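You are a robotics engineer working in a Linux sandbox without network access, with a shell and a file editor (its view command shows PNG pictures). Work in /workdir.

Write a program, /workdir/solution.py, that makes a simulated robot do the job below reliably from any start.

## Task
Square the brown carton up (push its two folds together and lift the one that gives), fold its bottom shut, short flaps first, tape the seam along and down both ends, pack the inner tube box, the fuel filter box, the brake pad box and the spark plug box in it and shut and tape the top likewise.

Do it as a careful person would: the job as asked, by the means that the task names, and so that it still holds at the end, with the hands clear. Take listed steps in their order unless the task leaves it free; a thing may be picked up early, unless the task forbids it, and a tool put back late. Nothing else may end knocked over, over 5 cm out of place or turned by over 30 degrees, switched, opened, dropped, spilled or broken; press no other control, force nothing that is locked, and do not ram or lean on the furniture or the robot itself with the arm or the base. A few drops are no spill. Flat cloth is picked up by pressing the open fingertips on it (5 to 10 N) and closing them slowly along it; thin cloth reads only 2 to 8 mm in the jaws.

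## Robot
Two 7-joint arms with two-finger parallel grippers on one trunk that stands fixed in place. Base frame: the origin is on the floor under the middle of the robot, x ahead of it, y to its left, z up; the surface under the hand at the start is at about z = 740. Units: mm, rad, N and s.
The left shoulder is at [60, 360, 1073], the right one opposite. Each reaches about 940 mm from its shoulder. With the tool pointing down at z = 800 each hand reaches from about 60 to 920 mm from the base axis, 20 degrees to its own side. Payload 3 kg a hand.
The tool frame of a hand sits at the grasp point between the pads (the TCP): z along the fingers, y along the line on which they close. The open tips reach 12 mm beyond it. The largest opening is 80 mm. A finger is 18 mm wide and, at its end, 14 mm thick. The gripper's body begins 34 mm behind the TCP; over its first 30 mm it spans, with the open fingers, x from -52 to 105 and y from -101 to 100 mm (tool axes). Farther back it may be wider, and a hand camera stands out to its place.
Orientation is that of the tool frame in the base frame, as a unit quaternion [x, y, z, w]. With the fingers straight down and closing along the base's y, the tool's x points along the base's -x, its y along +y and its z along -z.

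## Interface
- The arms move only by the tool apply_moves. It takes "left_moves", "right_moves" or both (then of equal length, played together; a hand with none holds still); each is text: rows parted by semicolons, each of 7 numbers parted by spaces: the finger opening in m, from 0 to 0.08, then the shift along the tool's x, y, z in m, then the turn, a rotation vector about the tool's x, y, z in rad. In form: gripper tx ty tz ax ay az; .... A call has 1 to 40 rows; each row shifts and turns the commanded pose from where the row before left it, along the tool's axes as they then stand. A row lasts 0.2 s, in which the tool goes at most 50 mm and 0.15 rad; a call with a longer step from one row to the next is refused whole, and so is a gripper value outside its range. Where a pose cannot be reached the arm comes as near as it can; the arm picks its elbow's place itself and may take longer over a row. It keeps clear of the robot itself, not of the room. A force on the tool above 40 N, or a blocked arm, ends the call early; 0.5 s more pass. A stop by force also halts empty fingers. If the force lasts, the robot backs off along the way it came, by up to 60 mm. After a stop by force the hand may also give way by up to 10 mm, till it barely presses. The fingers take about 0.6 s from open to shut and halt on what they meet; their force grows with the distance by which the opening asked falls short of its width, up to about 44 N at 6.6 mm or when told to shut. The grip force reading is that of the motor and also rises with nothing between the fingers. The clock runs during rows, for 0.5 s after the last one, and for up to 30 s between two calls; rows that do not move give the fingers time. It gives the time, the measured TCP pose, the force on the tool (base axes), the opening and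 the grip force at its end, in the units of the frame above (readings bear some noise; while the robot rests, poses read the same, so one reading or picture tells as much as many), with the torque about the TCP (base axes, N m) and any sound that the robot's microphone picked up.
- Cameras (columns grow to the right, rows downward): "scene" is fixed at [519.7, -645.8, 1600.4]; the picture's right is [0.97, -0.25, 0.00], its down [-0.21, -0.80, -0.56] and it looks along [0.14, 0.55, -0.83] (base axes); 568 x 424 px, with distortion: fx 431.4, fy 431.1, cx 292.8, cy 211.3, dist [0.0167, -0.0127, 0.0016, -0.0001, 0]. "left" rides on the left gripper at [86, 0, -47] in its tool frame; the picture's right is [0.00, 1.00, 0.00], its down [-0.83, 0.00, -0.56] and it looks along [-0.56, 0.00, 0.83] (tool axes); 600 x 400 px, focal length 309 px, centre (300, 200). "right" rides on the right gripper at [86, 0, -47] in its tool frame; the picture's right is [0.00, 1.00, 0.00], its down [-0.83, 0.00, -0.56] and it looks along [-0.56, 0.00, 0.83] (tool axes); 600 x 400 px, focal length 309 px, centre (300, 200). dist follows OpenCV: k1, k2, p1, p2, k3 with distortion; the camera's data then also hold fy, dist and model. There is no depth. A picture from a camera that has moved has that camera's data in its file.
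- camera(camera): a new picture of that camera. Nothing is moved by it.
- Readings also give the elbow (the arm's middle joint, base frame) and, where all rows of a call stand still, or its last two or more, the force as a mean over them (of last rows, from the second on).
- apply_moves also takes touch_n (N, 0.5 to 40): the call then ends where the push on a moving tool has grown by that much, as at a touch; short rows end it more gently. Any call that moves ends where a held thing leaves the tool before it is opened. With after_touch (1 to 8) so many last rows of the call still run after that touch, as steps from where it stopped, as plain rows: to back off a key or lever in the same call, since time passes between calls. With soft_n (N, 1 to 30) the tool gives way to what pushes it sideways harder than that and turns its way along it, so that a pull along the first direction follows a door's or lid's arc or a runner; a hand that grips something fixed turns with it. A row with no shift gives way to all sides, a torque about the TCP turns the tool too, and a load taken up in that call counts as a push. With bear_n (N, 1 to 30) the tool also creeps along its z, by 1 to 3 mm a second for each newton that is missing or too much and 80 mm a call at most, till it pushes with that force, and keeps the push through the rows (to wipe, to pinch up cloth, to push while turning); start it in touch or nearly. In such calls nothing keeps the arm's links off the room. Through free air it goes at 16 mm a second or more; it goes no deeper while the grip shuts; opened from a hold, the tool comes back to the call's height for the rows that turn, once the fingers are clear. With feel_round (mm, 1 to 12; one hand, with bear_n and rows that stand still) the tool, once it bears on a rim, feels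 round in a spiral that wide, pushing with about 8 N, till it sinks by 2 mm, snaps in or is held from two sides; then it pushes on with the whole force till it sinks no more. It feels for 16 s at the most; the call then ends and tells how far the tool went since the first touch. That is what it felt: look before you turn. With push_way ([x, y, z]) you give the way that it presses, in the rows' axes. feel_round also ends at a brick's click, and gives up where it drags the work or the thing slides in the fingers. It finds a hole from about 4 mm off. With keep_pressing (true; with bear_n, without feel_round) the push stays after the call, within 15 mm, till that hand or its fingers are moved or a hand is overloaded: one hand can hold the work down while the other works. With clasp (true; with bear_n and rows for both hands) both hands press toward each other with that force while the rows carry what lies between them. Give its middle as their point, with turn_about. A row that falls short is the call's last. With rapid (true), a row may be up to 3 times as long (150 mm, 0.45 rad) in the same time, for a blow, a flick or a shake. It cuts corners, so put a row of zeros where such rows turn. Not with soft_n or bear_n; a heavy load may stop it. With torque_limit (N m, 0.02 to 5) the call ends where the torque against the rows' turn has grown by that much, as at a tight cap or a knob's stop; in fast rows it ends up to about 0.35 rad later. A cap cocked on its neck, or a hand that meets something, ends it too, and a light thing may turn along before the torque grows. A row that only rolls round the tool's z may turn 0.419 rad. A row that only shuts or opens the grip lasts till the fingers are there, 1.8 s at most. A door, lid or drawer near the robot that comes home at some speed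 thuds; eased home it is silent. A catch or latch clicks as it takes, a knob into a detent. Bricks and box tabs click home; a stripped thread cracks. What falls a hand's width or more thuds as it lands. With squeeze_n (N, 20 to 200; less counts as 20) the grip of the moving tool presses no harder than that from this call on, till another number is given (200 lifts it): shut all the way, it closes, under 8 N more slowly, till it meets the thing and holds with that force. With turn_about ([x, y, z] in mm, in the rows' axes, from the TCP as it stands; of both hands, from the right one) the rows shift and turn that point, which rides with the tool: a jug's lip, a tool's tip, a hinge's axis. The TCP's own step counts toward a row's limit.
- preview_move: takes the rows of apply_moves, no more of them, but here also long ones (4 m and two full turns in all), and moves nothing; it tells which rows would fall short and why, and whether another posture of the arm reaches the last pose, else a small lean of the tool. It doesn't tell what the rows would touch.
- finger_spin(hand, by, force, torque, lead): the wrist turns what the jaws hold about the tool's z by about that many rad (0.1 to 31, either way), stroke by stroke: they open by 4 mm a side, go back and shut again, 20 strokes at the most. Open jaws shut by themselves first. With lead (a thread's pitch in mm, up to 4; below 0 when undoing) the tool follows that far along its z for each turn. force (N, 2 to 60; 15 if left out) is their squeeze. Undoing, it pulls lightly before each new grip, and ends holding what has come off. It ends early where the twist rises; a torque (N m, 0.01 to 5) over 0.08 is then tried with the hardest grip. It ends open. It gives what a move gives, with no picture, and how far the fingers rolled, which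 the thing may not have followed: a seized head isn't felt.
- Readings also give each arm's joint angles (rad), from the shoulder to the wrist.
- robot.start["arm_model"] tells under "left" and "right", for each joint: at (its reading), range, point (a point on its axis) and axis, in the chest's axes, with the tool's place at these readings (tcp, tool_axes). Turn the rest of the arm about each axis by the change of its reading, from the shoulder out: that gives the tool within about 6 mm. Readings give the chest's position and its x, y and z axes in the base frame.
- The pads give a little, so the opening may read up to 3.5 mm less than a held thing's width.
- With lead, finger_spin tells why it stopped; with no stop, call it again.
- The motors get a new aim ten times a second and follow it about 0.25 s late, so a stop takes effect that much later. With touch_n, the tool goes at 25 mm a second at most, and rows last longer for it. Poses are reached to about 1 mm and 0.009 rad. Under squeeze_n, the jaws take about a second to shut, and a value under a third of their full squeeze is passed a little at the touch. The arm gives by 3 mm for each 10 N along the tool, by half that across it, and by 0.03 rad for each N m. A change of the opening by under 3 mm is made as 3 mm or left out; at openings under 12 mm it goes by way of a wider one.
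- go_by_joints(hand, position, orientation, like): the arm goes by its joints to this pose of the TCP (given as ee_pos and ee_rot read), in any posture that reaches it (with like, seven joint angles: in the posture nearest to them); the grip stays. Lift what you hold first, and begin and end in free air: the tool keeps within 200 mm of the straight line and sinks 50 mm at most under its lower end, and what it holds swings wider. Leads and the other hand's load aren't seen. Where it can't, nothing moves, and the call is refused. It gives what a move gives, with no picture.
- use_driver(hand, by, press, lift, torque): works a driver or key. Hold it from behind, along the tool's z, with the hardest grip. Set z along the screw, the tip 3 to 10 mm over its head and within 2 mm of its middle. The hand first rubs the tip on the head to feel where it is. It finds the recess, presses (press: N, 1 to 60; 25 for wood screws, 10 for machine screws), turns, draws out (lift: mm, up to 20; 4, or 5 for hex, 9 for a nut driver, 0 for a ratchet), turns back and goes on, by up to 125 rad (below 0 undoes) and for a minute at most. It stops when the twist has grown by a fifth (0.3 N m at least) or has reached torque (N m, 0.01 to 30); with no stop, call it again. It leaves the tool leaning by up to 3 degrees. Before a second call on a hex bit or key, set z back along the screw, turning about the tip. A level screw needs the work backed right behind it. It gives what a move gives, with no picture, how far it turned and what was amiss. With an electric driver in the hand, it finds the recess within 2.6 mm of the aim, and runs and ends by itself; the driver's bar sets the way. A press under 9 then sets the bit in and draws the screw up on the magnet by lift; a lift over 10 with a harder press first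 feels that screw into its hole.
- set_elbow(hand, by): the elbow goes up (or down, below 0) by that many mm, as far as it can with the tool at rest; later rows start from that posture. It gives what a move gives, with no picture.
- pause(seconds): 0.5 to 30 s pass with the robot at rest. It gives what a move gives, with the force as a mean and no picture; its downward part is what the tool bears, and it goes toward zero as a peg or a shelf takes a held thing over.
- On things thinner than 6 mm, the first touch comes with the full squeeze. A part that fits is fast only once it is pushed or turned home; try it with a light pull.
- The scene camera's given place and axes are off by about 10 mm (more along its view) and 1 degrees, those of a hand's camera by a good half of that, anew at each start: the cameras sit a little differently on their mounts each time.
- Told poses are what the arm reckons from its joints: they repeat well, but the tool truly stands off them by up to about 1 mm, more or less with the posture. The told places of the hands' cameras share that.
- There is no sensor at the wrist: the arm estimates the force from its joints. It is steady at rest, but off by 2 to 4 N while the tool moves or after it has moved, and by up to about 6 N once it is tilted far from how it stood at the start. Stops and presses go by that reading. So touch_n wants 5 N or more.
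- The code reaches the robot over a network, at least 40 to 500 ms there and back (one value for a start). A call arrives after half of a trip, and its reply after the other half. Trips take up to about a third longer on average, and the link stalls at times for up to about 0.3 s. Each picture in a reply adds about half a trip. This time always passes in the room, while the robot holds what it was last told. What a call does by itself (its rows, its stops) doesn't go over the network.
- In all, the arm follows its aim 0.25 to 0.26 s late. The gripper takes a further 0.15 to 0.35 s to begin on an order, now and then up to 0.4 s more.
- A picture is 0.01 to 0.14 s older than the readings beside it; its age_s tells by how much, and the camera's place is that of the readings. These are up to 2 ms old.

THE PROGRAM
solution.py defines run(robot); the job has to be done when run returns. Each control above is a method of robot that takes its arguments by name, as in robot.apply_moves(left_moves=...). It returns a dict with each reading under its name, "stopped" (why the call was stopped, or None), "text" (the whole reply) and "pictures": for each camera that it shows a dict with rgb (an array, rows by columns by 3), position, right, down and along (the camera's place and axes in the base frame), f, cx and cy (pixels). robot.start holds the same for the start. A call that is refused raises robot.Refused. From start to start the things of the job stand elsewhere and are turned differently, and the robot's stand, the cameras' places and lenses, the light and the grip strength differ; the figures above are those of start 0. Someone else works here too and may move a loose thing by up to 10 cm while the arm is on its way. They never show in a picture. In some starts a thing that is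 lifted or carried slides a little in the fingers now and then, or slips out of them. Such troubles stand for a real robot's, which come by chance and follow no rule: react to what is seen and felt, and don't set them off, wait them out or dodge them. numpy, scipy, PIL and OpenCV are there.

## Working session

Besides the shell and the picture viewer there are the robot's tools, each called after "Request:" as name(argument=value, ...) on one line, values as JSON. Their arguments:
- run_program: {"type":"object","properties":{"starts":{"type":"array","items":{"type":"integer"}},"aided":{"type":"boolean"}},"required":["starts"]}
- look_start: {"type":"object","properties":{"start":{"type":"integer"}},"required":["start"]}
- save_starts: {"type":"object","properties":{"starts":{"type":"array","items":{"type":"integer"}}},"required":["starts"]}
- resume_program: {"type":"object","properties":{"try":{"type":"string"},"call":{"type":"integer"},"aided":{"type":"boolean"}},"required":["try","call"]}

Start 0 reads:
time: 0.0
left_ee_pos: [608.4, 155.5, 1021.4]
left_ee_rot: [0.0, 1.0, 0.0, 0.0]
left_contact_force: [0.0, 0.0, 0.0]
left_ft_torque: [0.0, 0.0, 0.0]
left_gripper_width: 79.9
left_grasp_force: 0.0
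left_joint angles: [0.3, 0.159, 0.058, 1.997, -0.01, 0.986, 0.365]
left_elbow: [184.1, 316.0, 1372.1]
right_ee_pos: [461.5, -257.4, 980.2]
right_ee_rot: [0.0, 1.0, 0.0, 0.0]
right_contact_force: [0.0, 0.0, 0.0]
right_ft_torque: [0.0, 0.0, 0.0]
right_gripper_width: 79.9
right_grasp_force: 0.0
right_joint angles: [0.126, -0.271, 0.127, 2.621, 0.047, 0.789, 0.215]
right_elbow: [53.0, -350.0, 1399.0]
chest position: [-0.2, -0.1, 1073.0]
chest axes: [[1.0, -0.0002, 0.0], [0.0002, 1.0, 0.0], [0.0, 0.0, 1.0]]
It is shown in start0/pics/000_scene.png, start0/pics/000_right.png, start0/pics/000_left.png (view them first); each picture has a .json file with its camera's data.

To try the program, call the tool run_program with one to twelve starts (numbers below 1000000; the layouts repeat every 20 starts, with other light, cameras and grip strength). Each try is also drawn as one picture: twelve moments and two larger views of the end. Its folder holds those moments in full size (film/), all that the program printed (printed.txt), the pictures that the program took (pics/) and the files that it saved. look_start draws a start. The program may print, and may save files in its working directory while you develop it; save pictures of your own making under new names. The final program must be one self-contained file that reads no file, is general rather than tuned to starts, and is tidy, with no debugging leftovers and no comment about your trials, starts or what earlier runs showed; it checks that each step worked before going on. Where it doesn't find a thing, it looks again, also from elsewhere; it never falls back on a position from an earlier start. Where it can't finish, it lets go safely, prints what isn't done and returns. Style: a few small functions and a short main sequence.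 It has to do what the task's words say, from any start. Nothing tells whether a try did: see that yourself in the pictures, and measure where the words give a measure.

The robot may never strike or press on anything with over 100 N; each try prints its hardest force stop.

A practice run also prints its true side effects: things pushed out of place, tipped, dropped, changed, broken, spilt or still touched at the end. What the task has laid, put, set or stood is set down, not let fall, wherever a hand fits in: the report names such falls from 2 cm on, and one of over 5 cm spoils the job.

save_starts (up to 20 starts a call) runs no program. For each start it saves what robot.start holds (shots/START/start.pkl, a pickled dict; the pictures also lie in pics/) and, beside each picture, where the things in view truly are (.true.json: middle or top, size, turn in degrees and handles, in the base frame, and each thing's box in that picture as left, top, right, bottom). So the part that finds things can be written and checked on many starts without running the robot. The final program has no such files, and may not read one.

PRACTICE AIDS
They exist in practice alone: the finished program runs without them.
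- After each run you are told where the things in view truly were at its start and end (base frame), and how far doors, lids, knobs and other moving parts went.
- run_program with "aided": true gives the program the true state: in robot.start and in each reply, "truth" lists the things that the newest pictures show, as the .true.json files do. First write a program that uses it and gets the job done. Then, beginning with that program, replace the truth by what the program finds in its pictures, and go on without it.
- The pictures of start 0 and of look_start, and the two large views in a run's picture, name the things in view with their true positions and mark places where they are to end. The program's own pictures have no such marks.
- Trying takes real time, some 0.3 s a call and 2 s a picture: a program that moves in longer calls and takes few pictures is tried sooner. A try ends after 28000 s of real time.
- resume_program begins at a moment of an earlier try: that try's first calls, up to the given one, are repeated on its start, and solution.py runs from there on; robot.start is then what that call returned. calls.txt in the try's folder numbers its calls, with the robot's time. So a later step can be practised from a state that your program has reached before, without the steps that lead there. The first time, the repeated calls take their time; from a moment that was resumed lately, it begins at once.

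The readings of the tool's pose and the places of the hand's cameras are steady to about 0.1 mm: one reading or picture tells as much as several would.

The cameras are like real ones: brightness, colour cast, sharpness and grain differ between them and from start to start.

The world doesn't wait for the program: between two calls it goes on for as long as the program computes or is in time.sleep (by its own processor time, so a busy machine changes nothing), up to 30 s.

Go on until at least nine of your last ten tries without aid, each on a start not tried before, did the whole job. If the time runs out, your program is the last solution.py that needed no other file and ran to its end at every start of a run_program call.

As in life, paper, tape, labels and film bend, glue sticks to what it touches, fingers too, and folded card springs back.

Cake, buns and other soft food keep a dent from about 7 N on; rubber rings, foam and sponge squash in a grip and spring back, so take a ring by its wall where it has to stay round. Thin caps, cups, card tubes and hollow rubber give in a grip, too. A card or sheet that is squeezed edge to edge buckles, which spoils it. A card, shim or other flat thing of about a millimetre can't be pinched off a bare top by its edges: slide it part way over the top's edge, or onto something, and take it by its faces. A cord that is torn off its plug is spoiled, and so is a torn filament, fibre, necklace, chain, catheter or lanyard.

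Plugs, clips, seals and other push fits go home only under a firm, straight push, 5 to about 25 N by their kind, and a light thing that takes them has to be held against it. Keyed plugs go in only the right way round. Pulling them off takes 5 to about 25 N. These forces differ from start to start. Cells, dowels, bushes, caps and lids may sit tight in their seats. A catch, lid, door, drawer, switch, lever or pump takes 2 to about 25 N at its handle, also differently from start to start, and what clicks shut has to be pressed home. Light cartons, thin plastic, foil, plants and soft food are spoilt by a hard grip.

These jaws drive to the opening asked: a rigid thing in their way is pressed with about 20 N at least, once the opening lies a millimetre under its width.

```bash
cd /workdir; ls -laR . | head -50; cat start0/pics/*.json; nproc; free -g; python3 -c "import cv2, scipy, numpy; print(cv2.__version__, scipy.__version__, numpy.__version__)"; python3 --version
```

```text
.:
total 16
drwxr-xr-x  4 agent agent 4096 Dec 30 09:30 .
drwxr-xr-x 22 root  root  4096 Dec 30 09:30 ..
drwxr-xr-x  2 agent agent 4096 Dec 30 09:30 pics
drwxr-xr-x  3 agent agent 4096 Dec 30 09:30 start0

./pics:
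total 8
drwxr-xr-x 2 agent agent 4096 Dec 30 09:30 .
drwxr-xr-x 4 agent agent 4096 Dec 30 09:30 ..

./start0:
total 12
drwxr-xr-x 3 agent agent 4096 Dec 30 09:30 .
drwxr-xr-x 4 agent agent 4096 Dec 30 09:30 ..
drwxr-xr-x 2 agent agent 4096 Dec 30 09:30 pics

./start0/pics:
total 988
drwxr-xr-x 2 agent agent   4096 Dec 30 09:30 .
drwxr-xr-x 3 agent agent   4096 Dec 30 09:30 ..
-rw-r--r-- 1 agent agent    190 Jan  1  1970 000_left.json
-rw-r--r-- 1 agent agent 333092 Jan  1  1970 000_left.png
-rw-r--r-- 1 agent agent    194 Jan  1  1970 000_right.json
-rw-r--r-- 1 agent agent 312107 Jan  1  1970 000_right.png
-rw-r--r-- 1 agent agent    275 Jan  1  1970 000_scene.json
-rw-r--r-- 1 agent agent 336011 Jan  1  1970 000_scene.png
{"position": [522.1, 155.9, 1069.2], "right": [-0.0001, 1.0, 0.0001], "down": [0.8276, 0.0, 0.5614], "along": [0.5614, 0.0001, -0.8276], "f": 308.9, "cx": 300.0, "cy": 200.0, "age_s": 0.038}{"position": [375.2, -256.9, 1028.3], "right": [0.0005, 1.0, 0.0004], "down": [0.8275, -0.0006, 0.5615], "along": [0.5615, 0.0001, -0.8275], "f": 308.9, "cx": 300.0, "cy": 200.0, "age_s": 0.029}{"position": [519.7, -645.8, 1600.4], "right": [0.9677, -0.2521, 0.0], "down": [-0.208, -0.7986, -0.5647], "along": [0.1424, 0.5465, -0.8253], "f": 431.4, "cx": 292.8, "cy": 211.3, "fy": 431.1, "dist": [0.0167, -0.0127, 0.0016, -0.0001, 0], "model": "radial", "age_s": 0.086}2
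               total        used        free      shared  buff/cache   available
Mem:               3           0           3           0           0           3
Swap:              0           0           0
4.12.0 1.16.1 2.3.5
Python 3.13.15
```

View /workdir/start0/pics/000_scene.png

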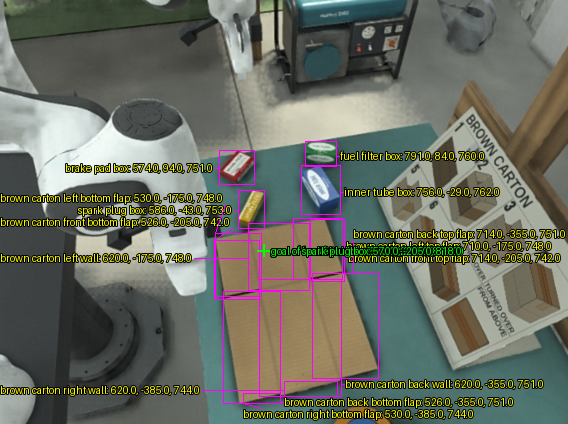

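View /workdir/start0/pics/000_left.png

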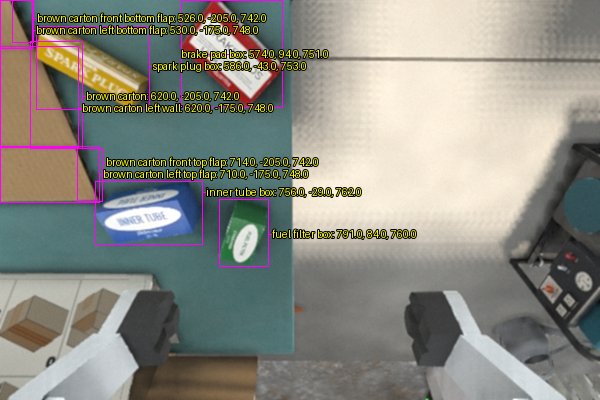

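View /workdir/start0/pics/000_right.png

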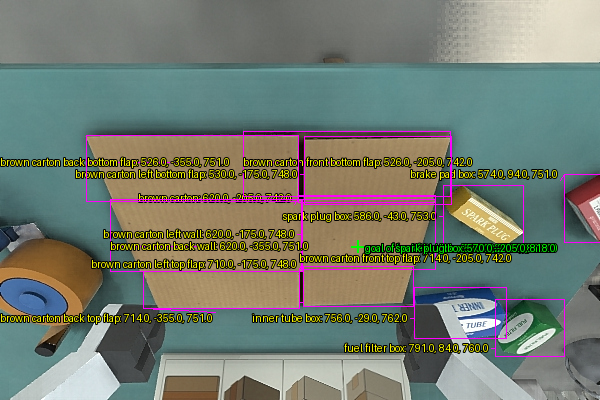

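Request:
save_starts(starts=[0,1,2,3,4,5,6,7,8,9,10,11,12,13,14,15,16,17,18,19])

```text
shots/0: start.pkl, pics/000_scene.true.json, pics/000_right.true.json, pics/000_left.true.json
shots/1: start.pkl, pics/000_scene.true.json, pics/000_right.true.json, pics/000_left.true.json
shots/2: start.pkl, pics/000_scene.true.json, pics/000_right.true.json, pics/000_left.true.json
shots/3: start.pkl, pics/000_scene.true.json, pics/000_right.true.json, pics/000_left.true.json
shots/4: start.pkl, pics/000_scene.true.json, pics/000_right.true.json, pics/000_left.true.json
shots/5: start.pkl, pics/000_scene.true.json, pics/000_right.true.json, pics/000_left.true.json
shots/6: start.pkl, pics/000_scene.true.json, pics/000_right.true.json, pics/000_left.true.json
shots/7: start.pkl, pics/000_scene.true.json, pics/000_right.true.json, pics/000_left.true.json
shots/8: start.pkl, pics/000_scene.true.json, pics/000_right.true.json, pics/000_left.true.json
shots/9: start.pkl, pics/000_scene.true.json, pics/000_right.true.json, pics/000_left.true.json
shots/10: start.pkl, pics/000_scene.true.json, pics/000_right.true.json, pics/000_left.true.json
shots/11: start.pkl, pics/000_scene.true.json, pics/000_right.true.json, pics/000_left.true.json
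shots/12: start.pkl, pics/000_scene.true.json, pics/000_right.true.json, pics/000_left.true.json
shots/13: start.pkl, pics/000_scene.true.json, pics/000_right.true.json, pics/000_left.true.json
shots/14: start.pkl, pics/000_scene.true.json, pics/000_right.true.json, pics/000_left.true.json
shots/15: start.pkl, pics/000_scene.true.json, pics/000_right.true.json, pics/000_left.true.json
shots/16: start.pkl, pics/000_scene.true.json, pics/000_right.true.json, pics/000_left.true.json
shots/17: start.pkl, pics/000_scene.true.json, pics/000_right.true.json, pics/000_left.true.json
shots/18: start.pkl, pics/000_scene.true.json, pics/000_right.true.json, pics/000_left.true.json
shots/19: start.pkl, pics/000_scene.true.json, pics/000_right.true.json, pics/000_left.true.json
```

```bash
cd /workdir; ls -la shots/0 shots/0/pics; cat shots/0/pics/000_scene.true.json; echo; cat shots/0/pics/000_right.true.json; python3 -c "
import pickle
d=pickle.load(open('shots/0/start.pkl','rb'))
for k,v in d.items():
    if k=='pictures':
        for c,p in v.items():
            print(c,{a:(b if a!='rgb' else b.shape) for a,b in p.items()})
    else: print(k,v)
"
```

```text
shots/0:
total 2132
drwxr-xr-x  3 agent agent    4096 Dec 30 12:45 .
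drwxr-xr-x 22 agent agent    4096 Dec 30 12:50 ..
drwxr-xr-x  2 agent agent    4096 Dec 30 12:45 pics
-rw-r--r--  1 agent agent 2167279 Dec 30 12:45 start.pkl

shots/0/pics:
total 968
drwxr-xr-x 2 agent agent   4096 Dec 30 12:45 .
drwxr-xr-x 3 agent agent   4096 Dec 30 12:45 ..
-rw-r--r-- 1 agent agent    190 Jan  1  1970 000_left.json
-rw-r--r-- 1 agent agent 328715 Jan  1  1970 000_left.png
-rw-r--r-- 1 agent agent   3266 Jan  1  1970 000_left.true.json
-rw-r--r-- 1 agent agent    194 Jan  1  1970 000_right.json
-rw-r--r-- 1 agent agent 303859 Jan  1  1970 000_right.png
-rw-r--r-- 1 agent agent   3379 Jan  1  1970 000_right.true.json
-rw-r--r-- 1 agent agent    275 Jan  1  1970 000_scene.json
-rw-r--r-- 1 agent agent 315690 Jan  1  1970 000_scene.png
-rw-r--r-- 1 agent agent   3409 Jan  1  1970 000_scene.true.json
{"time_s": 0.0, "things": [{"name": "brown carton", "centre": [620.0, -205.0, 742.0], "size": [210.0, 111.0, 4.0], "yaw": -90.0, "tilt": 0, "foot_top_z": [740.0, 743.0]}, {"name": "inner tube box", "centre": [756.0, -29.0, 762.0], "size": [105.0, 50.0, 44.0], "yaw": 101.0, "tilt": 0, "foot_top_z": [740.0, 784.0], "box": [301, 165, 340, 214]}, {"name": "brown carton inside", "top": [570.0, -205.0, 818.0], "size": [198.0, 138.0], "yaw": -90.0}, {"name": "fuel filter box", "centre": [791.0, 84.0, 760.0], "size": [75.0, 42.0, 40.0], "yaw": -21.0, "tilt": 0, "foot_top_z": [740.0, 780.0], "box": [305, 141, 336, 166]}, {"name": "brake pad box", "centre": [574.0, 94.0, 751.0], "size": [80.0, 52.0, 22.0], "yaw": 46.0, "tilt": 0, "foot_top_z": [740.0, 762.0], "box": [219, 150, 254, 184]}, {"name": "spark plug box", "centre": [586.0, -43.0, 753.0], "size": [88.0, 28.0, 26.0], "yaw": 57.0, "tilt": 0, "foot_top_z": [740.0, 766.0], "box": [238, 190, 264, 228]}, {"name": "brown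 carton front bottom flap", "centre": [526.0, -205.0, 742.0], "handles": [[496.0, -171.0, 742.0]], "moves": "turns", "axis": [0.0, 1.0, 0.0], "pivot": [564.0, -205.0, 742.0], "now": 0.0, "shut_open": [90.0, 0.0], "box": [214, 240, 259, 299]}, {"name": "brown carton left bottom flap", "centre": [530.0, -175.0, 748.0], "handles": [[500.0, -199.0, 749.0]], "moves": "turns", "axis": [0.0, -1.0, 0.03], "pivot": [568.0, -175.0, 748.0], "now": 0.0, "shut_open": [90.0, 0.0], "box": [215, 233, 261, 296]}, {"name": "brown carton back bottom flap", "centre": [526.0, -355.0, 751.0], "handles": [[496.0, -389.0, 751.0]], "moves": "turns", "axis": [0.0, -1.0, 0.0], "pivot": [564.0, -355.0, 751.0], "now": 0.0, "shut_open": [90.0, 0.0], "box": [223, 291, 280, 403]}, {"name": "brown carton right bottom flap", "centre": [530.0, -385.0, 744.0], "handles": [[500.0, -361.0, 744.0]], "moves": "turns", "axis": [0.0, 1.0, -0.03], "pivot": [568.0, -385.0, 744.0], "now": -0.0, "shut_open": [90.0, 0.0], "box": [243, 393, 280, 403]}, {"name": "brown carton left wall", "centre": [620.0, -175.0, 748.0], "moves": "turns", "axis": [-1.0, 0.0, 0.0], "pivot": [620.0, -250.0, 749.0], "now": 2.0, "shut_open": [90.0, 0.0], "box": [248, 223, 309, 290]}, {"name": "brown carton back wall", "centre": [620.0, -355.0, 751.0], "moves": "turns", "axis": [-1.0, 0.0, 0.0], "pivot": [620.0, -460.0, 749.0], "now": 178.0, "shut_open": [90.0, 0.0], "box": [259, 279, 341, 396]}, {"name": "brown carton right wall", "centre": [620.0, -385.0, 744.0], "moves": "turns", "axis": [-1.0, 0.0, 0.0], "pivot": [620.0, -310.0, 743.0], "now": 2.0, "shut_open": [90.0, 0.0], "box": [284, 381, 337, 396]}, {"name": "brown carton left top flap", "centre": [710.0, -175.0, 748.0], "handles": [[740.0, -175.0, 748.0]], "moves": "turns", "axis":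 [0.0, 1.0, -0.03], "pivot": [672.0, -175.0, 748.0], "now": 0.0, "shut_open": [90.0, 0.0], "box": [293, 218, 342, 279]}, {"name": "brown carton front top flap", "centre": [714.0, -205.0, 742.0], "handles": [[744.0, -205.0, 742.0]], "moves": "turns", "axis": [0.0, -1.0, 0.0], "pivot": [676.0, -205.0, 742.0], "now": 0.0, "shut_open": [90.0, 0.0], "box": [310, 219, 344, 281]}, {"name": "brown carton back top flap", "centre": [714.0, -355.0, 751.0], "handles": [[744.0, -355.0, 751.0]], "moves": "turns", "axis": [0.0, 1.0, 0.0], "pivot": [676.0, -355.0, 751.0], "now": 0.0, "shut_open": [90.0, 0.0], "box": [312, 273, 378, 378]}]}
{"time_s": 0.0, "things": [{"name": "brown carton", "centre": [620.0, -205.0, 742.0], "size": [210.0, 111.0, 4.0], "yaw": -90.0, "tilt": 0, "foot_top_z": [740.0, 743.0], "box": [298, 195, 435, 202]}, {"name": "inner tube box", "centre": [756.0, -29.0, 762.0], "size": [105.0, 50.0, 44.0], "yaw": 101.0, "tilt": 0, "foot_top_z": [740.0, 784.0], "box": [414, 287, 506, 338]}, {"name": "brown carton inside", "top": [570.0, -205.0, 818.0], "size": [198.0, 138.0], "yaw": -90.0}, {"name": "fuel filter box", "centre": [791.0, 84.0, 760.0], "size": [75.0, 42.0, 40.0], "yaw": -21.0, "tilt": 0, "foot_top_z": [740.0, 780.0], "box": [495, 299, 564, 356]}, {"name": "brake pad box", "centre": [574.0, 94.0, 751.0], "size": [80.0, 52.0, 22.0], "yaw": 46.0, "tilt": 0, "foot_top_z": [740.0, 762.0], "box": [564, 174, 600, 242]}, {"name": "spark plug box", "centre": [586.0, -43.0, 753.0], "size": [88.0, 28.0, 26.0], "yaw": 57.0, "tilt": 0, "foot_top_z": [740.0, 766.0], "box": [443, 185, 523, 247]}, {"name": "brown carton front bottom flap", "centre": [526.0, -205.0, 742.0], "handles": [[496.0, -171.0, 742.0]], "moves": "turns", "axis": [0.0, 1.0, 0.0], "pivot": [564.0, -205.0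, 742.0], "now": 0.0, "shut_open": [90.0, 0.0], "box": [243, 131, 450, 196]}, {"name": "brown carton left bottom flap", "centre": [530.0, -175.0, 748.0], "handles": [[500.0, -199.0, 749.0]], "moves": "turns", "axis": [0.0, -1.0, 0.03], "pivot": [568.0, -175.0, 748.0], "now": 0.0, "shut_open": [90.0, 0.0], "box": [304, 136, 451, 204]}, {"name": "brown carton back bottom flap", "centre": [526.0, -355.0, 751.0], "handles": [[496.0, -389.0, 751.0]], "moves": "turns", "axis": [0.0, -1.0, 0.0], "pivot": [564.0, -355.0, 751.0], "now": 0.0, "shut_open": [90.0, 0.0], "box": [86, 135, 298, 201]}, {"name": "brown carton right bottom flap", "centre": [530.0, -385.0, 744.0], "handles": [[500.0, -361.0, 744.0]], "moves": "turns", "axis": [0.0, 1.0, -0.03], "pivot": [568.0, -385.0, 744.0], "now": -0.0, "shut_open": [90.0, 0.0]}, {"name": "brown carton left wall", "centre": [620.0, -175.0, 748.0], "moves": "turns", "axis": [-1.0, 0.0, 0.0], "pivot": [620.0, -250.0, 749.0], "now": 2.0, "shut_open": [90.0, 0.0], "box": [301, 199, 435, 269]}, {"name": "brown carton back wall", "centre": [620.0, -355.0, 751.0], "moves": "turns", "axis": [-1.0, 0.0, 0.0], "pivot": [620.0, -460.0, 749.0], "now": 178.0, "shut_open": [90.0, 0.0], "box": [110, 199, 302, 271]}, {"name": "brown carton right wall", "centre": [620.0, -385.0, 744.0], "moves": "turns", "axis": [-1.0, 0.0, 0.0], "pivot": [620.0, -310.0, 743.0], "now": 2.0, "shut_open": [90.0, 0.0]}, {"name": "brown carton left top flap", "centre": [710.0, -175.0, 748.0], "handles": [[740.0, -175.0, 748.0]], "moves": "turns", "axis": [0.0, 1.0, -0.03], "pivot": [672.0, -175.0, 748.0], "now": 0.0, "shut_open": [90.0, 0.0], "box": [303, 266, 413, 306]}, {"name": "brown carton front top flap", "centre": [714.0, -205.0, 742.0], "handles": [[744.0, -205.0, 742.0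]], "moves": "turns", "axis": [0.0, -1.0, 0.0], "pivot": [676.0, -205.0, 742.0], "now": 0.0, "shut_open": [90.0, 0.0], "box": [299, 269, 303, 302]}, {"name": "brown carton back top flap", "centre": [714.0, -355.0, 751.0], "handles": [[744.0, -355.0, 751.0]], "moves": "turns", "axis": [0.0, 1.0, 0.0], "pivot": [676.0, -355.0, 751.0], "now": 0.0, "shut_open": [90.0, 0.0], "box": [143, 271, 299, 308]}]}stopped None
text time: 0.0
left_ee_pos: [608.4, 155.5, 1021.4]
left_ee_rot: [0.0, 1.0, 0.0, 0.0]
left_contact_force: [0.0, 0.0, 0.0]
left_ft_torque: [0.0, 0.0, 0.0]
left_gripper_width: 79.9
left_grasp_force: 0.0
left_joint angles: [0.3, 0.159, 0.058, 1.997, -0.01, 0.986, 0.365]
left_elbow: [184.1, 316.0, 1372.1]
right_ee_pos: [461.5, -257.4, 980.2]
right_ee_rot: [0.0, 1.0, 0.0, 0.0]
right_contact_force: [0.0, 0.0, 0.0]
right_ft_torque: [0.0, 0.0, 0.0]
right_gripper_width: 79.9
right_grasp_force: 0.0
right_joint angles: [0.126, -0.271, 0.127, 2.621, 0.047, 0.789, 0.215]
right_elbow: [53.0, -350.0, 1399.0]
chest position: [-0.2, -0.1, 1073.0]
chest axes: [[1.0, -0.0002, 0.0], [0.0002, 1.0, 0.0], [0.0, 0.0, 1.0]]
time 0.0
left_ee_pos [608.4, 155.5, 1021.4]
left_ee_rot [0.0, 1.0, 0.0, 0.0]
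left_contact_force [0.0, 0.0, 0.0]
left_ft_torque [0.0, 0.0, 0.0]
left_gripper_width 79.9
left_grasp_force 0.0
left_joint angles [0.3, 0.159, 0.058, 1.997, -0.01, 0.986, 0.365]
left_elbow [184.1, 316.0, 1372.1]
right_ee_pos [461.5, -257.4, 980.2]
right_ee_rot [0.0, 1.0, 0.0, 0.0]
right_contact_force [0.0, 0.0, 0.0]
right_ft_torque [0.0, 0.0, 0.0]
right_gripper_width 79.9
right_grasp_force 0.0
right_joint angles [0.126, -0.271, 0.127, 2.621, 0.047, 0.789, 0.215]
right_elbow [53.0, -350.0, 1399.0]
chest position [-0.2, -0.1, 1073.0]
chest axes [[1.0, -0.0002, 0.0], [0.0002, 1.0, 0.0], [0.0, 0.0, 1.0]]
scene {'position': array([ 519.7, -645.8, 1600.4]), 'right': array([ 0.9677, -0.2521,  0.    ]), 'down': array([-0.208 , -0.7986, -0.5647]), 'along': array([ 0.1424,  0.5465, -0.8253]), 'f': 431.4, 'cx': 292.8, 'cy': 211.3, 'fy': 431.1, 'dist': array([ 0.0167, -0.0127,  0.0016, -0.0001,  0.    ]), 'model': 'radial', 'age_s': 0.086, 'rgb': (424, 568, 3)}
right {'position': array([ 375.2, -256.9, 1028.3]), 'right': array([5.e-04, 1.e+00, 4.e-04]), 'down': array([ 8.275e-01, -6.000e-04,  5.615e-01]), 'along': array([ 5.615e-01,  1.000e-04, -8.275e-01]), 'f': 308.9, 'cx': 300.0, 'cy': 200.0, 'age_s': 0.029, 'rgb': (400, 600, 3)}
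left {'position': array([ 522.1,  155.9, 1069.2]), 'right': array([-1.e-04,  1.e+00,  1.e-04]), 'down': array([0.8276, 0.    , 0.5614]), 'along': array([ 5.614e-01,  1.000e-04, -8.276e-01]), 'f': 308.9, 'cx': 300.0, 'cy': 200.0, 'age_s': 0.038, 'rgb': (400, 600, 3)}
arm_model {'left': {'at': [0.30107, 0.15952, 0.05794, 1.99701, -0.0103, 0.98559, 0.36408], 'range': [[-2.86234, 2.86234], [-1.72788, 1.72788], [-2.86234, 2.86234], [0.10472, 3.03687], [-2.86234, 2.86234], [-0.57596, 3.12414], [-3.64774, 2.07694]], 'point': [[60.0, 360.0, 0.0], [60.0, 360.0, 0.0], [107.9, 345.1, 312.0], [184.2, 316.4, 298.9], [526.1, 187.0, 155.5], [526.1, 187.0, 155.5], [608.3, 155.6, 48.5]], 'axis': [[0.0, 0.0, -1.0], [0.2965, 0.955, 0.0], [-0.1517, 0.0471, -0.9873], [0.3506, 0.9365, -0.0092], [-0.7788, 0.297, 0.5525], [0.356, 0.9345, -0.0006], [0.0004, 0.0004, 1.0]], 'slides': [False, False, False, False, False, False, False], 'tcp': [608.3, 155.6, -51.5], 'tool_axes': [[-1.0, -0.0002, 0.0004], [-0.0002, 1.0, -0.0004], [-0.0004, -0.0004, -1.0]]}, 'right': {'at': [0.12619, -0.26965, 0.12654, 2.62079, 0.04747, 0.78906, 0.2152], 'range': [[-2.86234, 2.86234], [-1.72788, 1.72788], [-2.86234, 2.86234], [0.10472, 3.03687], [-2.86234, 2.86234], [-0.57596, 3.12414], [-3.64774, 2.07694]], 'point': [[60.0, -360.0, 0.0], [60.0, -360.0, 0.0], [-23.5, -370.6, 304.6], [53.4, -350.3, 326.4], [375.6, -276.0, 114.3], [375.6, -276.0, 114.3], [461.5, -257.3, 7.3]], 'axis': [[0.0, 0.0, 1.0], [-0.1258, 0.9921, 0.0], [-0.2643, -0.0335, 0.9639], [-0.2456, 0.9688, -0.0336], [0.6933, 0.1513, -0.7046], [-0.2131, 0.977, 0.0001], [-0.0001, 0.0, -1.0]], 'slides': [False, False, False, False, False, False, False], 'tcp': [461.5, -257.3, -92.7], 'tool_axes': [[-1.0, 0.0005, 0.0001], [0.0005, 1.0, 0.0], [-0.0001, 0.0, -1.0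]]}}
```

```bash
cd /workdir; mkdir -p v; cat > mont.py <<'E'
import sys, cv2, numpy as np
def mont(files, out, cols=2, scale=1.0, label=True):
    ims=[]
    for f in files:
        im=cv2.imread(f)
        if scale!=1: im=cv2.resize(im,None,fx=scale,fy=scale,interpolation=cv2.INTER_AREA if scale<1 else cv2.INTER_CUBIC)
        if label: cv2.putText(im,'/'.join(f.split('/')[-3:])[-34:],(3,12),0,0.4,(0,255,255),1)
        ims.append(im)
    h=max(i.shape[0] for i in ims); w=max(i.shape[1] for i in ims)
    rows=(len(ims)+cols-1)//cols
    M=np.zeros((rows*h,cols*w,3),np.uint8)
    for k,i in enumerate(ims):
        M[(k//cols)*h:(k//cols)*h+i.shape[0],(k%cols)*w:(k%cols)*w+i.shape[1]]=i
    cv2.imwrite(out,M)
if __name__=='__main__':
    mont(sys.argv[4:],sys.argv[1],int(sys.argv[2]),float(sys.argv[3]))
E
python3 mont.py v/a.png 4 0.7 shots/{0..11}/pics/000_scene.png; python3 mont.py v/b.png 1 2 shots/0/pics/000_scene.png
python3 - <<'E'
import json,glob,pickle
for s in range(20):
    T={}
    for f in glob.glob(f'/workdir/shots/{s}/pics/*.true.json'):
        for t in json.load(open(f))['things']: T[t['name']]=t
    d=pickle.load(open(f'/workdir/shots/{s}/start.pkl','rb'))
    print(s,d['left_ee_pos'],d['right_ee_pos'],d['chest position'],d['pictures']['scene']['position'])
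    for n,t in T.items():
        if 'flap' in n or 'wall' in n: continue
        print('   ',n,t.get('centre',t.get('top')),t.get('size'),t.get('yaw'))
E
```

```text
0 [608.4, 155.5, 1021.4] [461.5, -257.4, 980.2] [-0.2, -0.1, 1073.0] [ 519.7 -645.8 1600.4]
    brown carton [620.0, -205.0, 742.0] [210.0, 111.0, 4.0] -90.0
    inner tube box [756.0, -29.0, 762.0] [105.0, 50.0, 44.0] 101.0
    brown carton inside [570.0, -205.0, 818.0] [198.0, 138.0] -90.0
    fuel filter box [791.0, 84.0, 760.0] [75.0, 42.0, 40.0] -21.0
    brake pad box [574.0, 94.0, 751.0] [80.0, 52.0, 22.0] 46.0
    spark plug box [586.0, -43.0, 753.0] [88.0, 28.0, 26.0] 57.0
1 [510.8, 200.4, 972.7] [501.3, -211.9, 1011.9] [-0.1, -0.2, 1073.0] [   19.1 -1190.7  1927.5]
    brown carton [636.0, -125.0, 742.0] [210.0, 111.0, 4.0] -59.0
    inner tube box [682.0, 72.0, 762.0] [105.0, 50.0, 44.0] 164.0
    brown carton inside [593.0, -151.0, 818.0] [198.0, 138.0] -59.0
    fuel filter box [777.0, 184.0, 760.0] [75.0, 42.0, 40.0] 27.0
    brake pad box [548.0, 164.0, 751.0] [80.0, 52.0, 22.0] -5.0
    spark plug box [489.0, 73.0, 753.0] [88.0, 28.0, 26.0] 83.0
    blue tape gun [661.0, -525.0, 769.0] [307.0, 125.0, 58.0] 30.0
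2 [521.8, 292.6, 1047.5] [623.7, -172.1, 1044.2] [0.1, -0.1, 1073.0] [  98.  -604.9 1406.3]
    brown carton [527.0, -66.0, 742.0] [210.0, 111.0, 4.0] -93.0
    inner tube box [639.0, 152.0, 762.0] [105.0, 50.0, 44.0] 21.0
    brown carton inside [478.0, -63.0, 818.0] [198.0, 138.0] -93.0
    fuel filter box [365.0, 144.0, 760.0] [75.0, 42.0, 40.0] 107.0
    brake pad box [503.0, 235.0, 751.0] [80.0, 52.0, 22.0] 24.0
    spark plug box [467.0, 138.0, 753.0] [88.0, 28.0, 26.0] -35.0
    leaflet [869.0, -82.0, 873.0] [420.0, 193.0, 265.0] -101.0
3 [625.6, 44.5, 980.5] [395.7, -330.9, 979.9] [-0.1, 0.0, 1073.0] [ 428.  -960.2 1370.7]
    brown carton [577.0, -319.0, 742.0] [210.0, 111.0, 4.0] -90.0
    inner tube box [779.0, -122.0, 762.0] [105.0, 50.0, 44.0] -40.0
    brown carton inside [527.0, -318.0, 818.0] [198.0, 138.0] -90.0
    fuel filter box [542.0, -20.0, 760.0] [75.0, 42.0, 40.0] -177.0
    brake pad box [653.0, -117.0, 751.0] [80.0, 52.0, 22.0] 27.0
    spark plug box [763.0, 21.0, 753.0] [88.0, 28.0, 26.0] 177.0
4 [592.5, 113.6, 1021.1] [555.0, -329.9, 1043.5] [-0.1, -0.1, 1072.8] [  220.8 -1022.1  1620. ]
    brown carton [601.0, -184.0, 742.0] [210.0, 111.0, 4.0] -85.0
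    inner tube box [624.0, 131.0, 762.0] [105.0, 50.0, 44.0] -30.0
    brown carton inside [552.0, -189.0, 818.0] [198.0, 138.0] -85.0
    fuel filter box [740.0, 121.0, 760.0] [75.0, 42.0, 40.0] -82.0
    brake pad box [500.0, 89.0, 751.0] [80.0, 52.0, 22.0] 144.0
    spark plug box [480.0, -20.0, 753.0] [88.0, 28.0, 26.0] 87.0
5 [630.0, 227.6, 1031.0] [507.0, -160.1, 1050.6] [-0.1, -0.0, 1073.0] [ 559.1 -703.9 1480.7]
    inner tube box [607.0, 112.0, 762.0] [105.0, 50.0, 44.0] -155.0
    brown carton inside [469.0, -85.0, 818.0] [198.0, 138.0] -78.0
    fuel filter box [492.0, 211.0, 760.0] [75.0, 42.0, 40.0] 97.0
    brake pad box [426.0, 116.0, 751.0] [80.0, 52.0, 22.0] -5.0
    spark plug box [665.0, 220.0, 753.0] [88.0, 28.0, 26.0] -109.0
6 [632.3, 259.8, 988.0] [523.7, -230.2, 1070.1] [0.1, -0.2, 1073.1] [   80.3 -1193.6  1888.4]
    brown carton [714.0, -114.0, 742.0] [210.0, 111.0, 4.0] -87.0
    inner tube box [866.0, 85.0, 762.0] [105.0, 50.0, 44.0] 176.0
    brown carton inside [664.0, -116.0, 818.0] [198.0, 138.0] -87.0
    fuel filter box [720.0, 100.0, 760.0] [75.0, 42.0, 40.0] -127.0
    brake pad box [622.0, 67.0, 751.0] [80.0, 52.0, 22.0] 5.0
    spark plug box [524.0, 110.0, 753.0] [88.0, 28.0, 26.0] -86.0
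7 [510.1, 230.7, 1048.7] [623.1, -205.2, 1069.5] [0.0, -0.1, 1073.0] [ 107.6 1231.6 1748. ]
    brown carton [570.0, -105.0, 742.0] [210.0, 111.0, 4.0] -90.0
    inner tube box [735.0, 93.0, 762.0] [105.0, 50.0, 44.0] 92.0
    brown carton inside [520.0, -105.0, 818.0] [198.0, 138.0] -90.0
    fuel filter box [600.0, 110.0, 760.0] [75.0, 42.0, 40.0] -1.0
    brake pad box [640.0, 206.0, 751.0] [80.0, 52.0, 22.0] -86.0
    spark plug box [414.0, 139.0, 753.0] [88.0, 28.0, 26.0] 104.0
    leaflet [939.0, -180.0, 873.0] [420.0, 193.0, 265.0] -90.0
    blue tape gun [594.0, -486.0, 769.0] [307.0, 125.0, 58.0] 10.0
8 [405.9, 598.2, 982.3] [604.4, -318.6, 1075.8] [-0.0, 0.0, 1072.9] [ 233.7 -751.  1384.9]
    inner tube box [816.0, 94.0, 762.0] [105.0, 50.0, 44.0] 85.0
    brown carton inside [526.0, -215.0, 818.0] [198.0, 138.0] -59.0
    fuel filter box [615.0, 119.0, 760.0] [75.0, 42.0, 40.0] -64.0
    brake pad box [497.0, 138.0, 751.0] [80.0, 52.0, 22.0] 109.0
    spark plug box [685.0, 23.0, 753.0] [88.0, 28.0, 26.0] -12.0
    blue tape gun [669.0, -520.0, 769.0] [307.0, 125.0, 58.0] 22.0
9 [605.9, 195.1, 990.8] [568.0, -379.4, 1026.8] [0.1, -0.1, 1073.0] [ 440.2   37.5 1725.4]
    brown carton [643.0, -219.0, 742.0] [210.0, 111.0, 4.0] -112.0
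    inner tube box [664.0, -17.0, 762.0] [105.0, 50.0, 44.0] 33.0
    brown carton inside [597.0, -200.0, 818.0] [198.0, 138.0] -112.0
    fuel filter box [734.0, 89.0, 760.0] [75.0, 42.0, 40.0] 160.0
    brake pad box [603.0, 100.0, 751.0] [80.0, 52.0, 22.0] -180.0
    spark plug box [540.0, -21.0, 753.0] [88.0, 28.0, 26.0] -165.0
    blue tape gun [708.0, -596.0, 769.0] [307.0, 125.0, 58.0] -13.0
    leaflet [910.0, -186.0, 873.0] [420.0, 193.0, 265.0] -97.0
10 [478.5, 79.6, 1059.6] [424.0, -329.9, 1015.7] [-0.0, 0.1, 1073.1] [ 300.  -803.3 1436.5]
    brown carton [620.0, -205.0, 742.0] [210.0, 111.0, 4.0] -90.0
    inner tube box [700.0, -20.0, 762.0] [105.0, 50.0, 44.0] -1.0
    brown carton inside [570.0, -205.0, 818.0] [198.0, 138.0] -90.0
    fuel filter box [735.0, 79.0, 760.0] [75.0, 42.0, 40.0] 42.0
    brake pad box [497.0, 11.0, 751.0] [80.0, 52.0, 22.0] -62.0
    spark plug box [633.0, 127.0, 753.0] [88.0, 28.0, 26.0] -4.0
11 [527.2, 36.7, 979.3] [488.1, -338.2, 1041.5] [0.1, -0.2, 1073.1] [ 349.  -871.5 1440.5]
    brown carton [638.0, -264.0, 742.0] [210.0, 111.0, 4.0] -91.0
    inner tube box [611.0, -56.0, 762.0] [105.0, 50.0, 44.0] -63.0
    brown carton inside [588.0, -263.0, 818.0] [198.0, 138.0] -91.0
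    fuel filter box [752.0, -12.0, 760.0] [75.0, 42.0, 40.0] -83.0
    brake pad box [481.0, 16.0, 751.0] [80.0, 52.0, 22.0] 33.0
    spark plug box [504.0, -85.0, 753.0] [88.0, 28.0, 26.0] -136.0
12 [628.1, 229.4, 1068.4] [542.0, -331.2, 1027.5] [-0.1, 0.0, 1073.1] [ 604.6 -805.4 1377.6]
    brown carton [626.0, -163.0, 742.0] [210.0, 111.0, 4.0] -88.0
    inner tube box [749.0, 35.0, 762.0] [105.0, 50.0, 44.0] 157.0
    brown carton inside [577.0, -165.0, 818.0] [198.0, 138.0] -88.0
    fuel filter box [789.0, 131.0, 760.0] [75.0, 42.0, 40.0] 7.0
    brake pad box [557.0, 145.0, 751.0] [80.0, 52.0, 22.0] -106.0
    spark plug box [561.0, 24.0, 753.0] [88.0, 28.0, 26.0] 146.0
    blue tape gun [673.0, -565.0, 769.0] [307.0, 125.0, 58.0] 20.0
13 [495.1, 213.6, 996.9] [534.9, -234.9, 989.5] [-0.2, -0.1, 1073.0] [ 243.4 -786.6 1351.1]
    brown carton [653.0, -113.0, 742.0] [210.0, 111.0, 4.0] -104.0
    inner tube box [439.0, 186.0, 762.0] [105.0, 50.0, 44.0] -142.0
    brown carton inside [605.0, -100.0, 818.0] [198.0, 138.0] -104.0
    fuel filter box [673.0, 94.0, 760.0] [75.0, 42.0, 40.0] 19.0
    brake pad box [552.0, 185.0, 751.0] [80.0, 52.0, 22.0] 64.0
    spark plug box [451.0, 54.0, 753.0] [88.0, 28.0, 26.0] -61.0
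    blue tape gun [630.0, -457.0, 769.0] [307.0, 125.0, 58.0] 5.0
14 [559.6, 120.7, 1052.1] [402.0, -336.9, 991.3] [0.1, -0.0, 1073.0] [ 376.1 -818.  1338.7]
    brown carton [645.0, -213.0, 742.0] [210.0, 111.0, 4.0] -78.0
    inner tube box [742.0, -41.0, 762.0] [105.0, 50.0, 44.0] -15.0
    brown carton inside [597.0, -223.0, 818.0] [198.0, 138.0] -78.0
    fuel filter box [592.0, 31.0, 760.0] [75.0, 42.0, 40.0] 165.0
    brake pad box [691.0, 73.0, 751.0] [80.0, 52.0, 22.0] -71.0
    spark plug box [567.0, -56.0, 753.0] [88.0, 28.0, 26.0] -166.0
15 [406.9, 50.6, 1072.9] [522.6, -329.8, 1075.9] [-0.1, 0.0, 1073.0] [-172.1 -921.7 1659.3]
    brown carton [489.0, -167.0, 742.0] [210.0, 111.0, 4.0] -92.0
    inner tube box [646.0, 38.0, 762.0] [105.0, 50.0, 44.0] -24.0
    brown carton inside [439.0, -165.0, 818.0] [198.0, 138.0] -92.0
    fuel filter box [334.0, -54.0, 760.0] [75.0, 42.0, 40.0] -93.0
    brake pad box [456.0, 28.0, 751.0] [80.0, 52.0, 22.0] 3.0
    spark plug box [322.0, 76.0, 753.0] [88.0, 28.0, 26.0] -84.0
    blue tape gun [490.0, -554.0, 769.0] [307.0, 125.0, 58.0] 24.0
16 [480.1, 66.2, 974.3] [453.5, -295.6, 1023.6] [0.0, 0.1, 1073.1] [ 212.8 -793.5 1371.9]
    brown carton [617.0, -190.0, 742.0] [210.0, 111.0, 4.0] -85.0
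    inner tube box [651.0, 13.0, 762.0] [105.0, 50.0, 44.0] -57.0
    brown carton inside [568.0, -194.0, 818.0] [198.0, 138.0] -85.0
    fuel filter box [792.0, 56.0, 760.0] [75.0, 42.0, 40.0] -23.0
    brake pad box [494.0, 59.0, 751.0] [80.0, 52.0, 22.0] 91.0
    spark plug box [462.0, -93.0, 753.0] [88.0, 28.0, 26.0] -87.0
17 [514.2, 122.1, 995.3] [576.2, -363.9, 980.5] [-0.1, -0.1, 1073.1] [ 330.4    6.7 1690.4]
    brown carton [626.0, -211.0, 742.0] [210.0, 111.0, 4.0] -115.0
    inner tube box [744.0, 17.0, 762.0] [105.0, 50.0, 44.0] -138.0
    brown carton inside [582.0, -189.0, 818.0] [198.0, 138.0] -115.0
    fuel filter box [727.0, 128.0, 760.0] [75.0, 42.0, 40.0] -89.0
    brake pad box [518.0, 109.0, 751.0] [80.0, 52.0, 22.0] -81.0
    spark plug box [623.0, 77.0, 753.0] [88.0, 28.0, 26.0] 177.0
    blue tape gun [677.0, -539.0, 769.0] [307.0, 125.0, 58.0] 32.0
18 [477.8, 84.5, 1078.7] [501.7, -400.4, 1004.6] [0.1, -0.2, 1073.0] [ 384.1 -121.6 1756.9]
    brown carton [615.0, -246.0, 742.0] [210.0, 111.0, 4.0] -108.0
    inner tube box [657.0, -48.0, 762.0] [105.0, 50.0, 44.0] 0.0
    brown carton inside [568.0, -231.0, 818.0] [198.0, 138.0] -108.0
    fuel filter box [575.0, 88.0, 760.0] [75.0, 42.0, 40.0] -90.0
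    brake pad box [457.0, 29.0, 751.0] [80.0, 52.0, 22.0] -13.0
    spark plug box [536.0, -63.0, 753.0] [88.0, 28.0, 26.0] -166.0
    blue tape gun [602.0, -591.0, 769.0] [307.0, 125.0, 58.0] -2.0
19 [563.2, 192.8, 1039.6] [456.8, -303.9, 993.8] [0.1, 0.0, 1073.2] [ 118.9 -624.5 1507.4]
    brown carton [443.0, -140.0, 742.0] [210.0, 111.0, 4.0] -85.0
    inner tube box [587.0, 81.0, 762.0] [105.0, 50.0, 44.0] 37.0
    brown carton inside [394.0, -145.0, 818.0] [198.0, 138.0] -85.0
    fuel filter box [709.0, 84.0, 760.0] [75.0, 42.0, 40.0] 158.0
    brake pad box [472.0, 186.0, 751.0] [80.0, 52.0, 22.0] -71.0
    spark plug box [416.0, 82.0, 753.0] [88.0, 28.0, 26.0] 135.0
```

View /workdir/v/a.png

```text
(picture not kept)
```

View /workdir/v/b.png

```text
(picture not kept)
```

```bash
cd /workdir; python3 mont.py v/a.png 4 0.7 shots/{12..19}/pics/000_scene.png; python3 - <<'E'
import json,glob,pickle
for s in (1,7,9):
    T={}
    for f in glob.glob(f'/workdir/shots/{s}/pics/*.true.json'):
        for t in json.load(open(f))['things']: T[t['name']]=t
    for n,t in T.items():
        if 'tape' in n or 'leaf' in n: print(s,t)
E
mkdir -p dev; cat > dev/lib.py <<'E'
import numpy as np, cv2, pickle
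from scipy.spatial.transform import Rotation as Rot

def unit(v):
    v = np.asarray(v, float)
    return v / np.linalg.norm(v)

def frame(z, y):
    z = unit(z); y = np.asarray(y, float); y = unit(y - z * (y @ z))
    return np.column_stack([np.cross(y, z), y, z])

class Bot:
    def __init__(s, robot):
        s.r = robot; s.last = robot.start
        s.grip = {h: robot.start[h + '_gripper_width'] for h in ('left', 'right')}
    def pose(s, h):
        return np.array(s.last[h + '_ee_pos'], float), Rot.from_quat(s.last[h + '_ee_rot']).as_matrix()
    def rows(s, h, pts):
        p, R = s.pose(h); out = []
        for q, Q, g in pts:
            t = R.T @ (q - p) / 1000; a = Rot.from_matrix(R.T @ Q).as_rotvec()
            out.append(' '.join('%.6f' % v for v in (min(g, 80) / 1000, *t, *a)))
            p, R = q, Q
        return '; '.join(out)
    def line(s, h, q, Q=None, g=None, step=40, turn=0.13, n=None):
        p, R = s.pose(h); q = p if q is None else np.array(q, float); Q = R if Q is None else Q
        g = s.grip[h] if g is None else g
        a = Rot.from_matrix(R.T @ Q).as_rotvec()
        if n is None: n = max(1, int(np.ceil(max(np.linalg.norm(q - p) / step, np.linalg.norm(a) / turn))))
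        return [(p + (q - p) * k / n, R @ Rot.from_rotvec(a * k / n).as_matrix(), g) for k in range(1, n + 1)]
    def play(s, paths, **kw):
        n = max(len(v) for v in paths.values())
        paths = {h: v + [v[-1]] * (n - len(v)) for h, v in paths.items()}
        for i in range(0, n, 40):
            s.last = s.r.apply_moves(**{h + '_moves': s.rows(h, v[i:i + 40]) for h, v in paths.items()}, **kw)
            if s.last['stopped']: break
        for h, v in paths.items(): s.grip[h] = v[-1][2]
        return s.last
    def move(s, h, q, Q=None, g=None, step=40, turn=0.13, n=None, **kw):
        return s.play({h: s.line(h, q, Q, g, step, turn, n)}, **kw)
    def show(s, tag=''):
        L = s.last
        print(tag, 't', L['time'], 'stop', L['stopped'])
        for h in ('left', 'right'):
            print('   ', h, L[h + '_ee_pos'], 'F', L[h + '_contact_force'], 'T', L[h+'_ft_torque'], 'w', L[h + '_gripper_width'], L[h + '_grasp_force'], 'q', L[h + '_joint angles'])
E
cat > dev/e1.py <<'E'
def run(robot):
    b = Bot(robot)
    for t in robot.start.get('truth', []): print(t)
    R = frame([0.9, 0, -0.3], [0, 1, 0])
    R = frame([0.0, 0, -1], [0, 1, 0])
    r = b.move('right', [650, -250, 1100], frame([0.3, 0, -1], [0, 1, 0])); print(r['text']); print(r.keys(), r['pictures'].keys())
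    robot.camera(camera='right')
    r = b.move('right', [750, -280, 1030], frame([0.5, 0, -1], [0, 1, 0])); b.show()
    robot.camera(camera='right')
    r = b.move('right', [550, -580, 1000], frame([-0.5, 0, -1], [0, 1, 0])); b.show()
    r = robot.camera(camera='right'); print(r)
    r = b.move('right', [550, -600, 900], frame([-0.5, 0, -1], [0, 1, 0])); b.show()
    robot.camera(camera='right')
    r = b.move('right', [450, -600, 900], frame([0, 0, -1], [0, 1, 0])); b.show()
    robot.camera(camera='right')
    r = b.move('right', [600, -600, 900], frame([-0.5, 0, -1], [0, 1, 0])); b.show()
    robot.camera(camera='right')
E
cat dev/lib.py dev/e1.py > solution.py
```

```text
1 {'name': 'blue tape gun', 'centre': [661.0, -525.0, 769.0], 'size': [307.0, 125.0, 58.0], 'yaw': 30.0, 'tilt': 0, 'foot_top_z': [740.0, 798.0], 'handles': [[589.0, -587.0, 769.0]]}
7 {'name': 'leaflet', 'centre': [939.0, -180.0, 873.0], 'size': [420.0, 193.0, 265.0], 'yaw': -90.0, 'tilt': 0, 'foot_top_z': [740.0, 1005.0], 'box': [0, 285, 200, 400]}
7 {'name': 'blue tape gun', 'centre': [594.0, -486.0, 769.0], 'size': [307.0, 125.0, 58.0], 'yaw': 10.0, 'tilt': 0, 'foot_top_z': [740.0, 798.0], 'handles': [[505.0, -519.0, 769.0]]}
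9 {'name': 'blue tape gun', 'centre': [708.0, -596.0, 769.0], 'size': [307.0, 125.0, 58.0], 'yaw': -13.0, 'tilt': 0, 'foot_top_z': [740.0, 798.0], 'handles': [[613.0, -592.0, 769.0]]}
9 {'name': 'leaflet', 'centre': [910.0, -186.0, 873.0], 'size': [420.0, 193.0, 265.0], 'yaw': -97.0, 'tilt': 0, 'foot_top_z': [740.0, 1005.0], 'box': [0, 255, 195, 400]}
```

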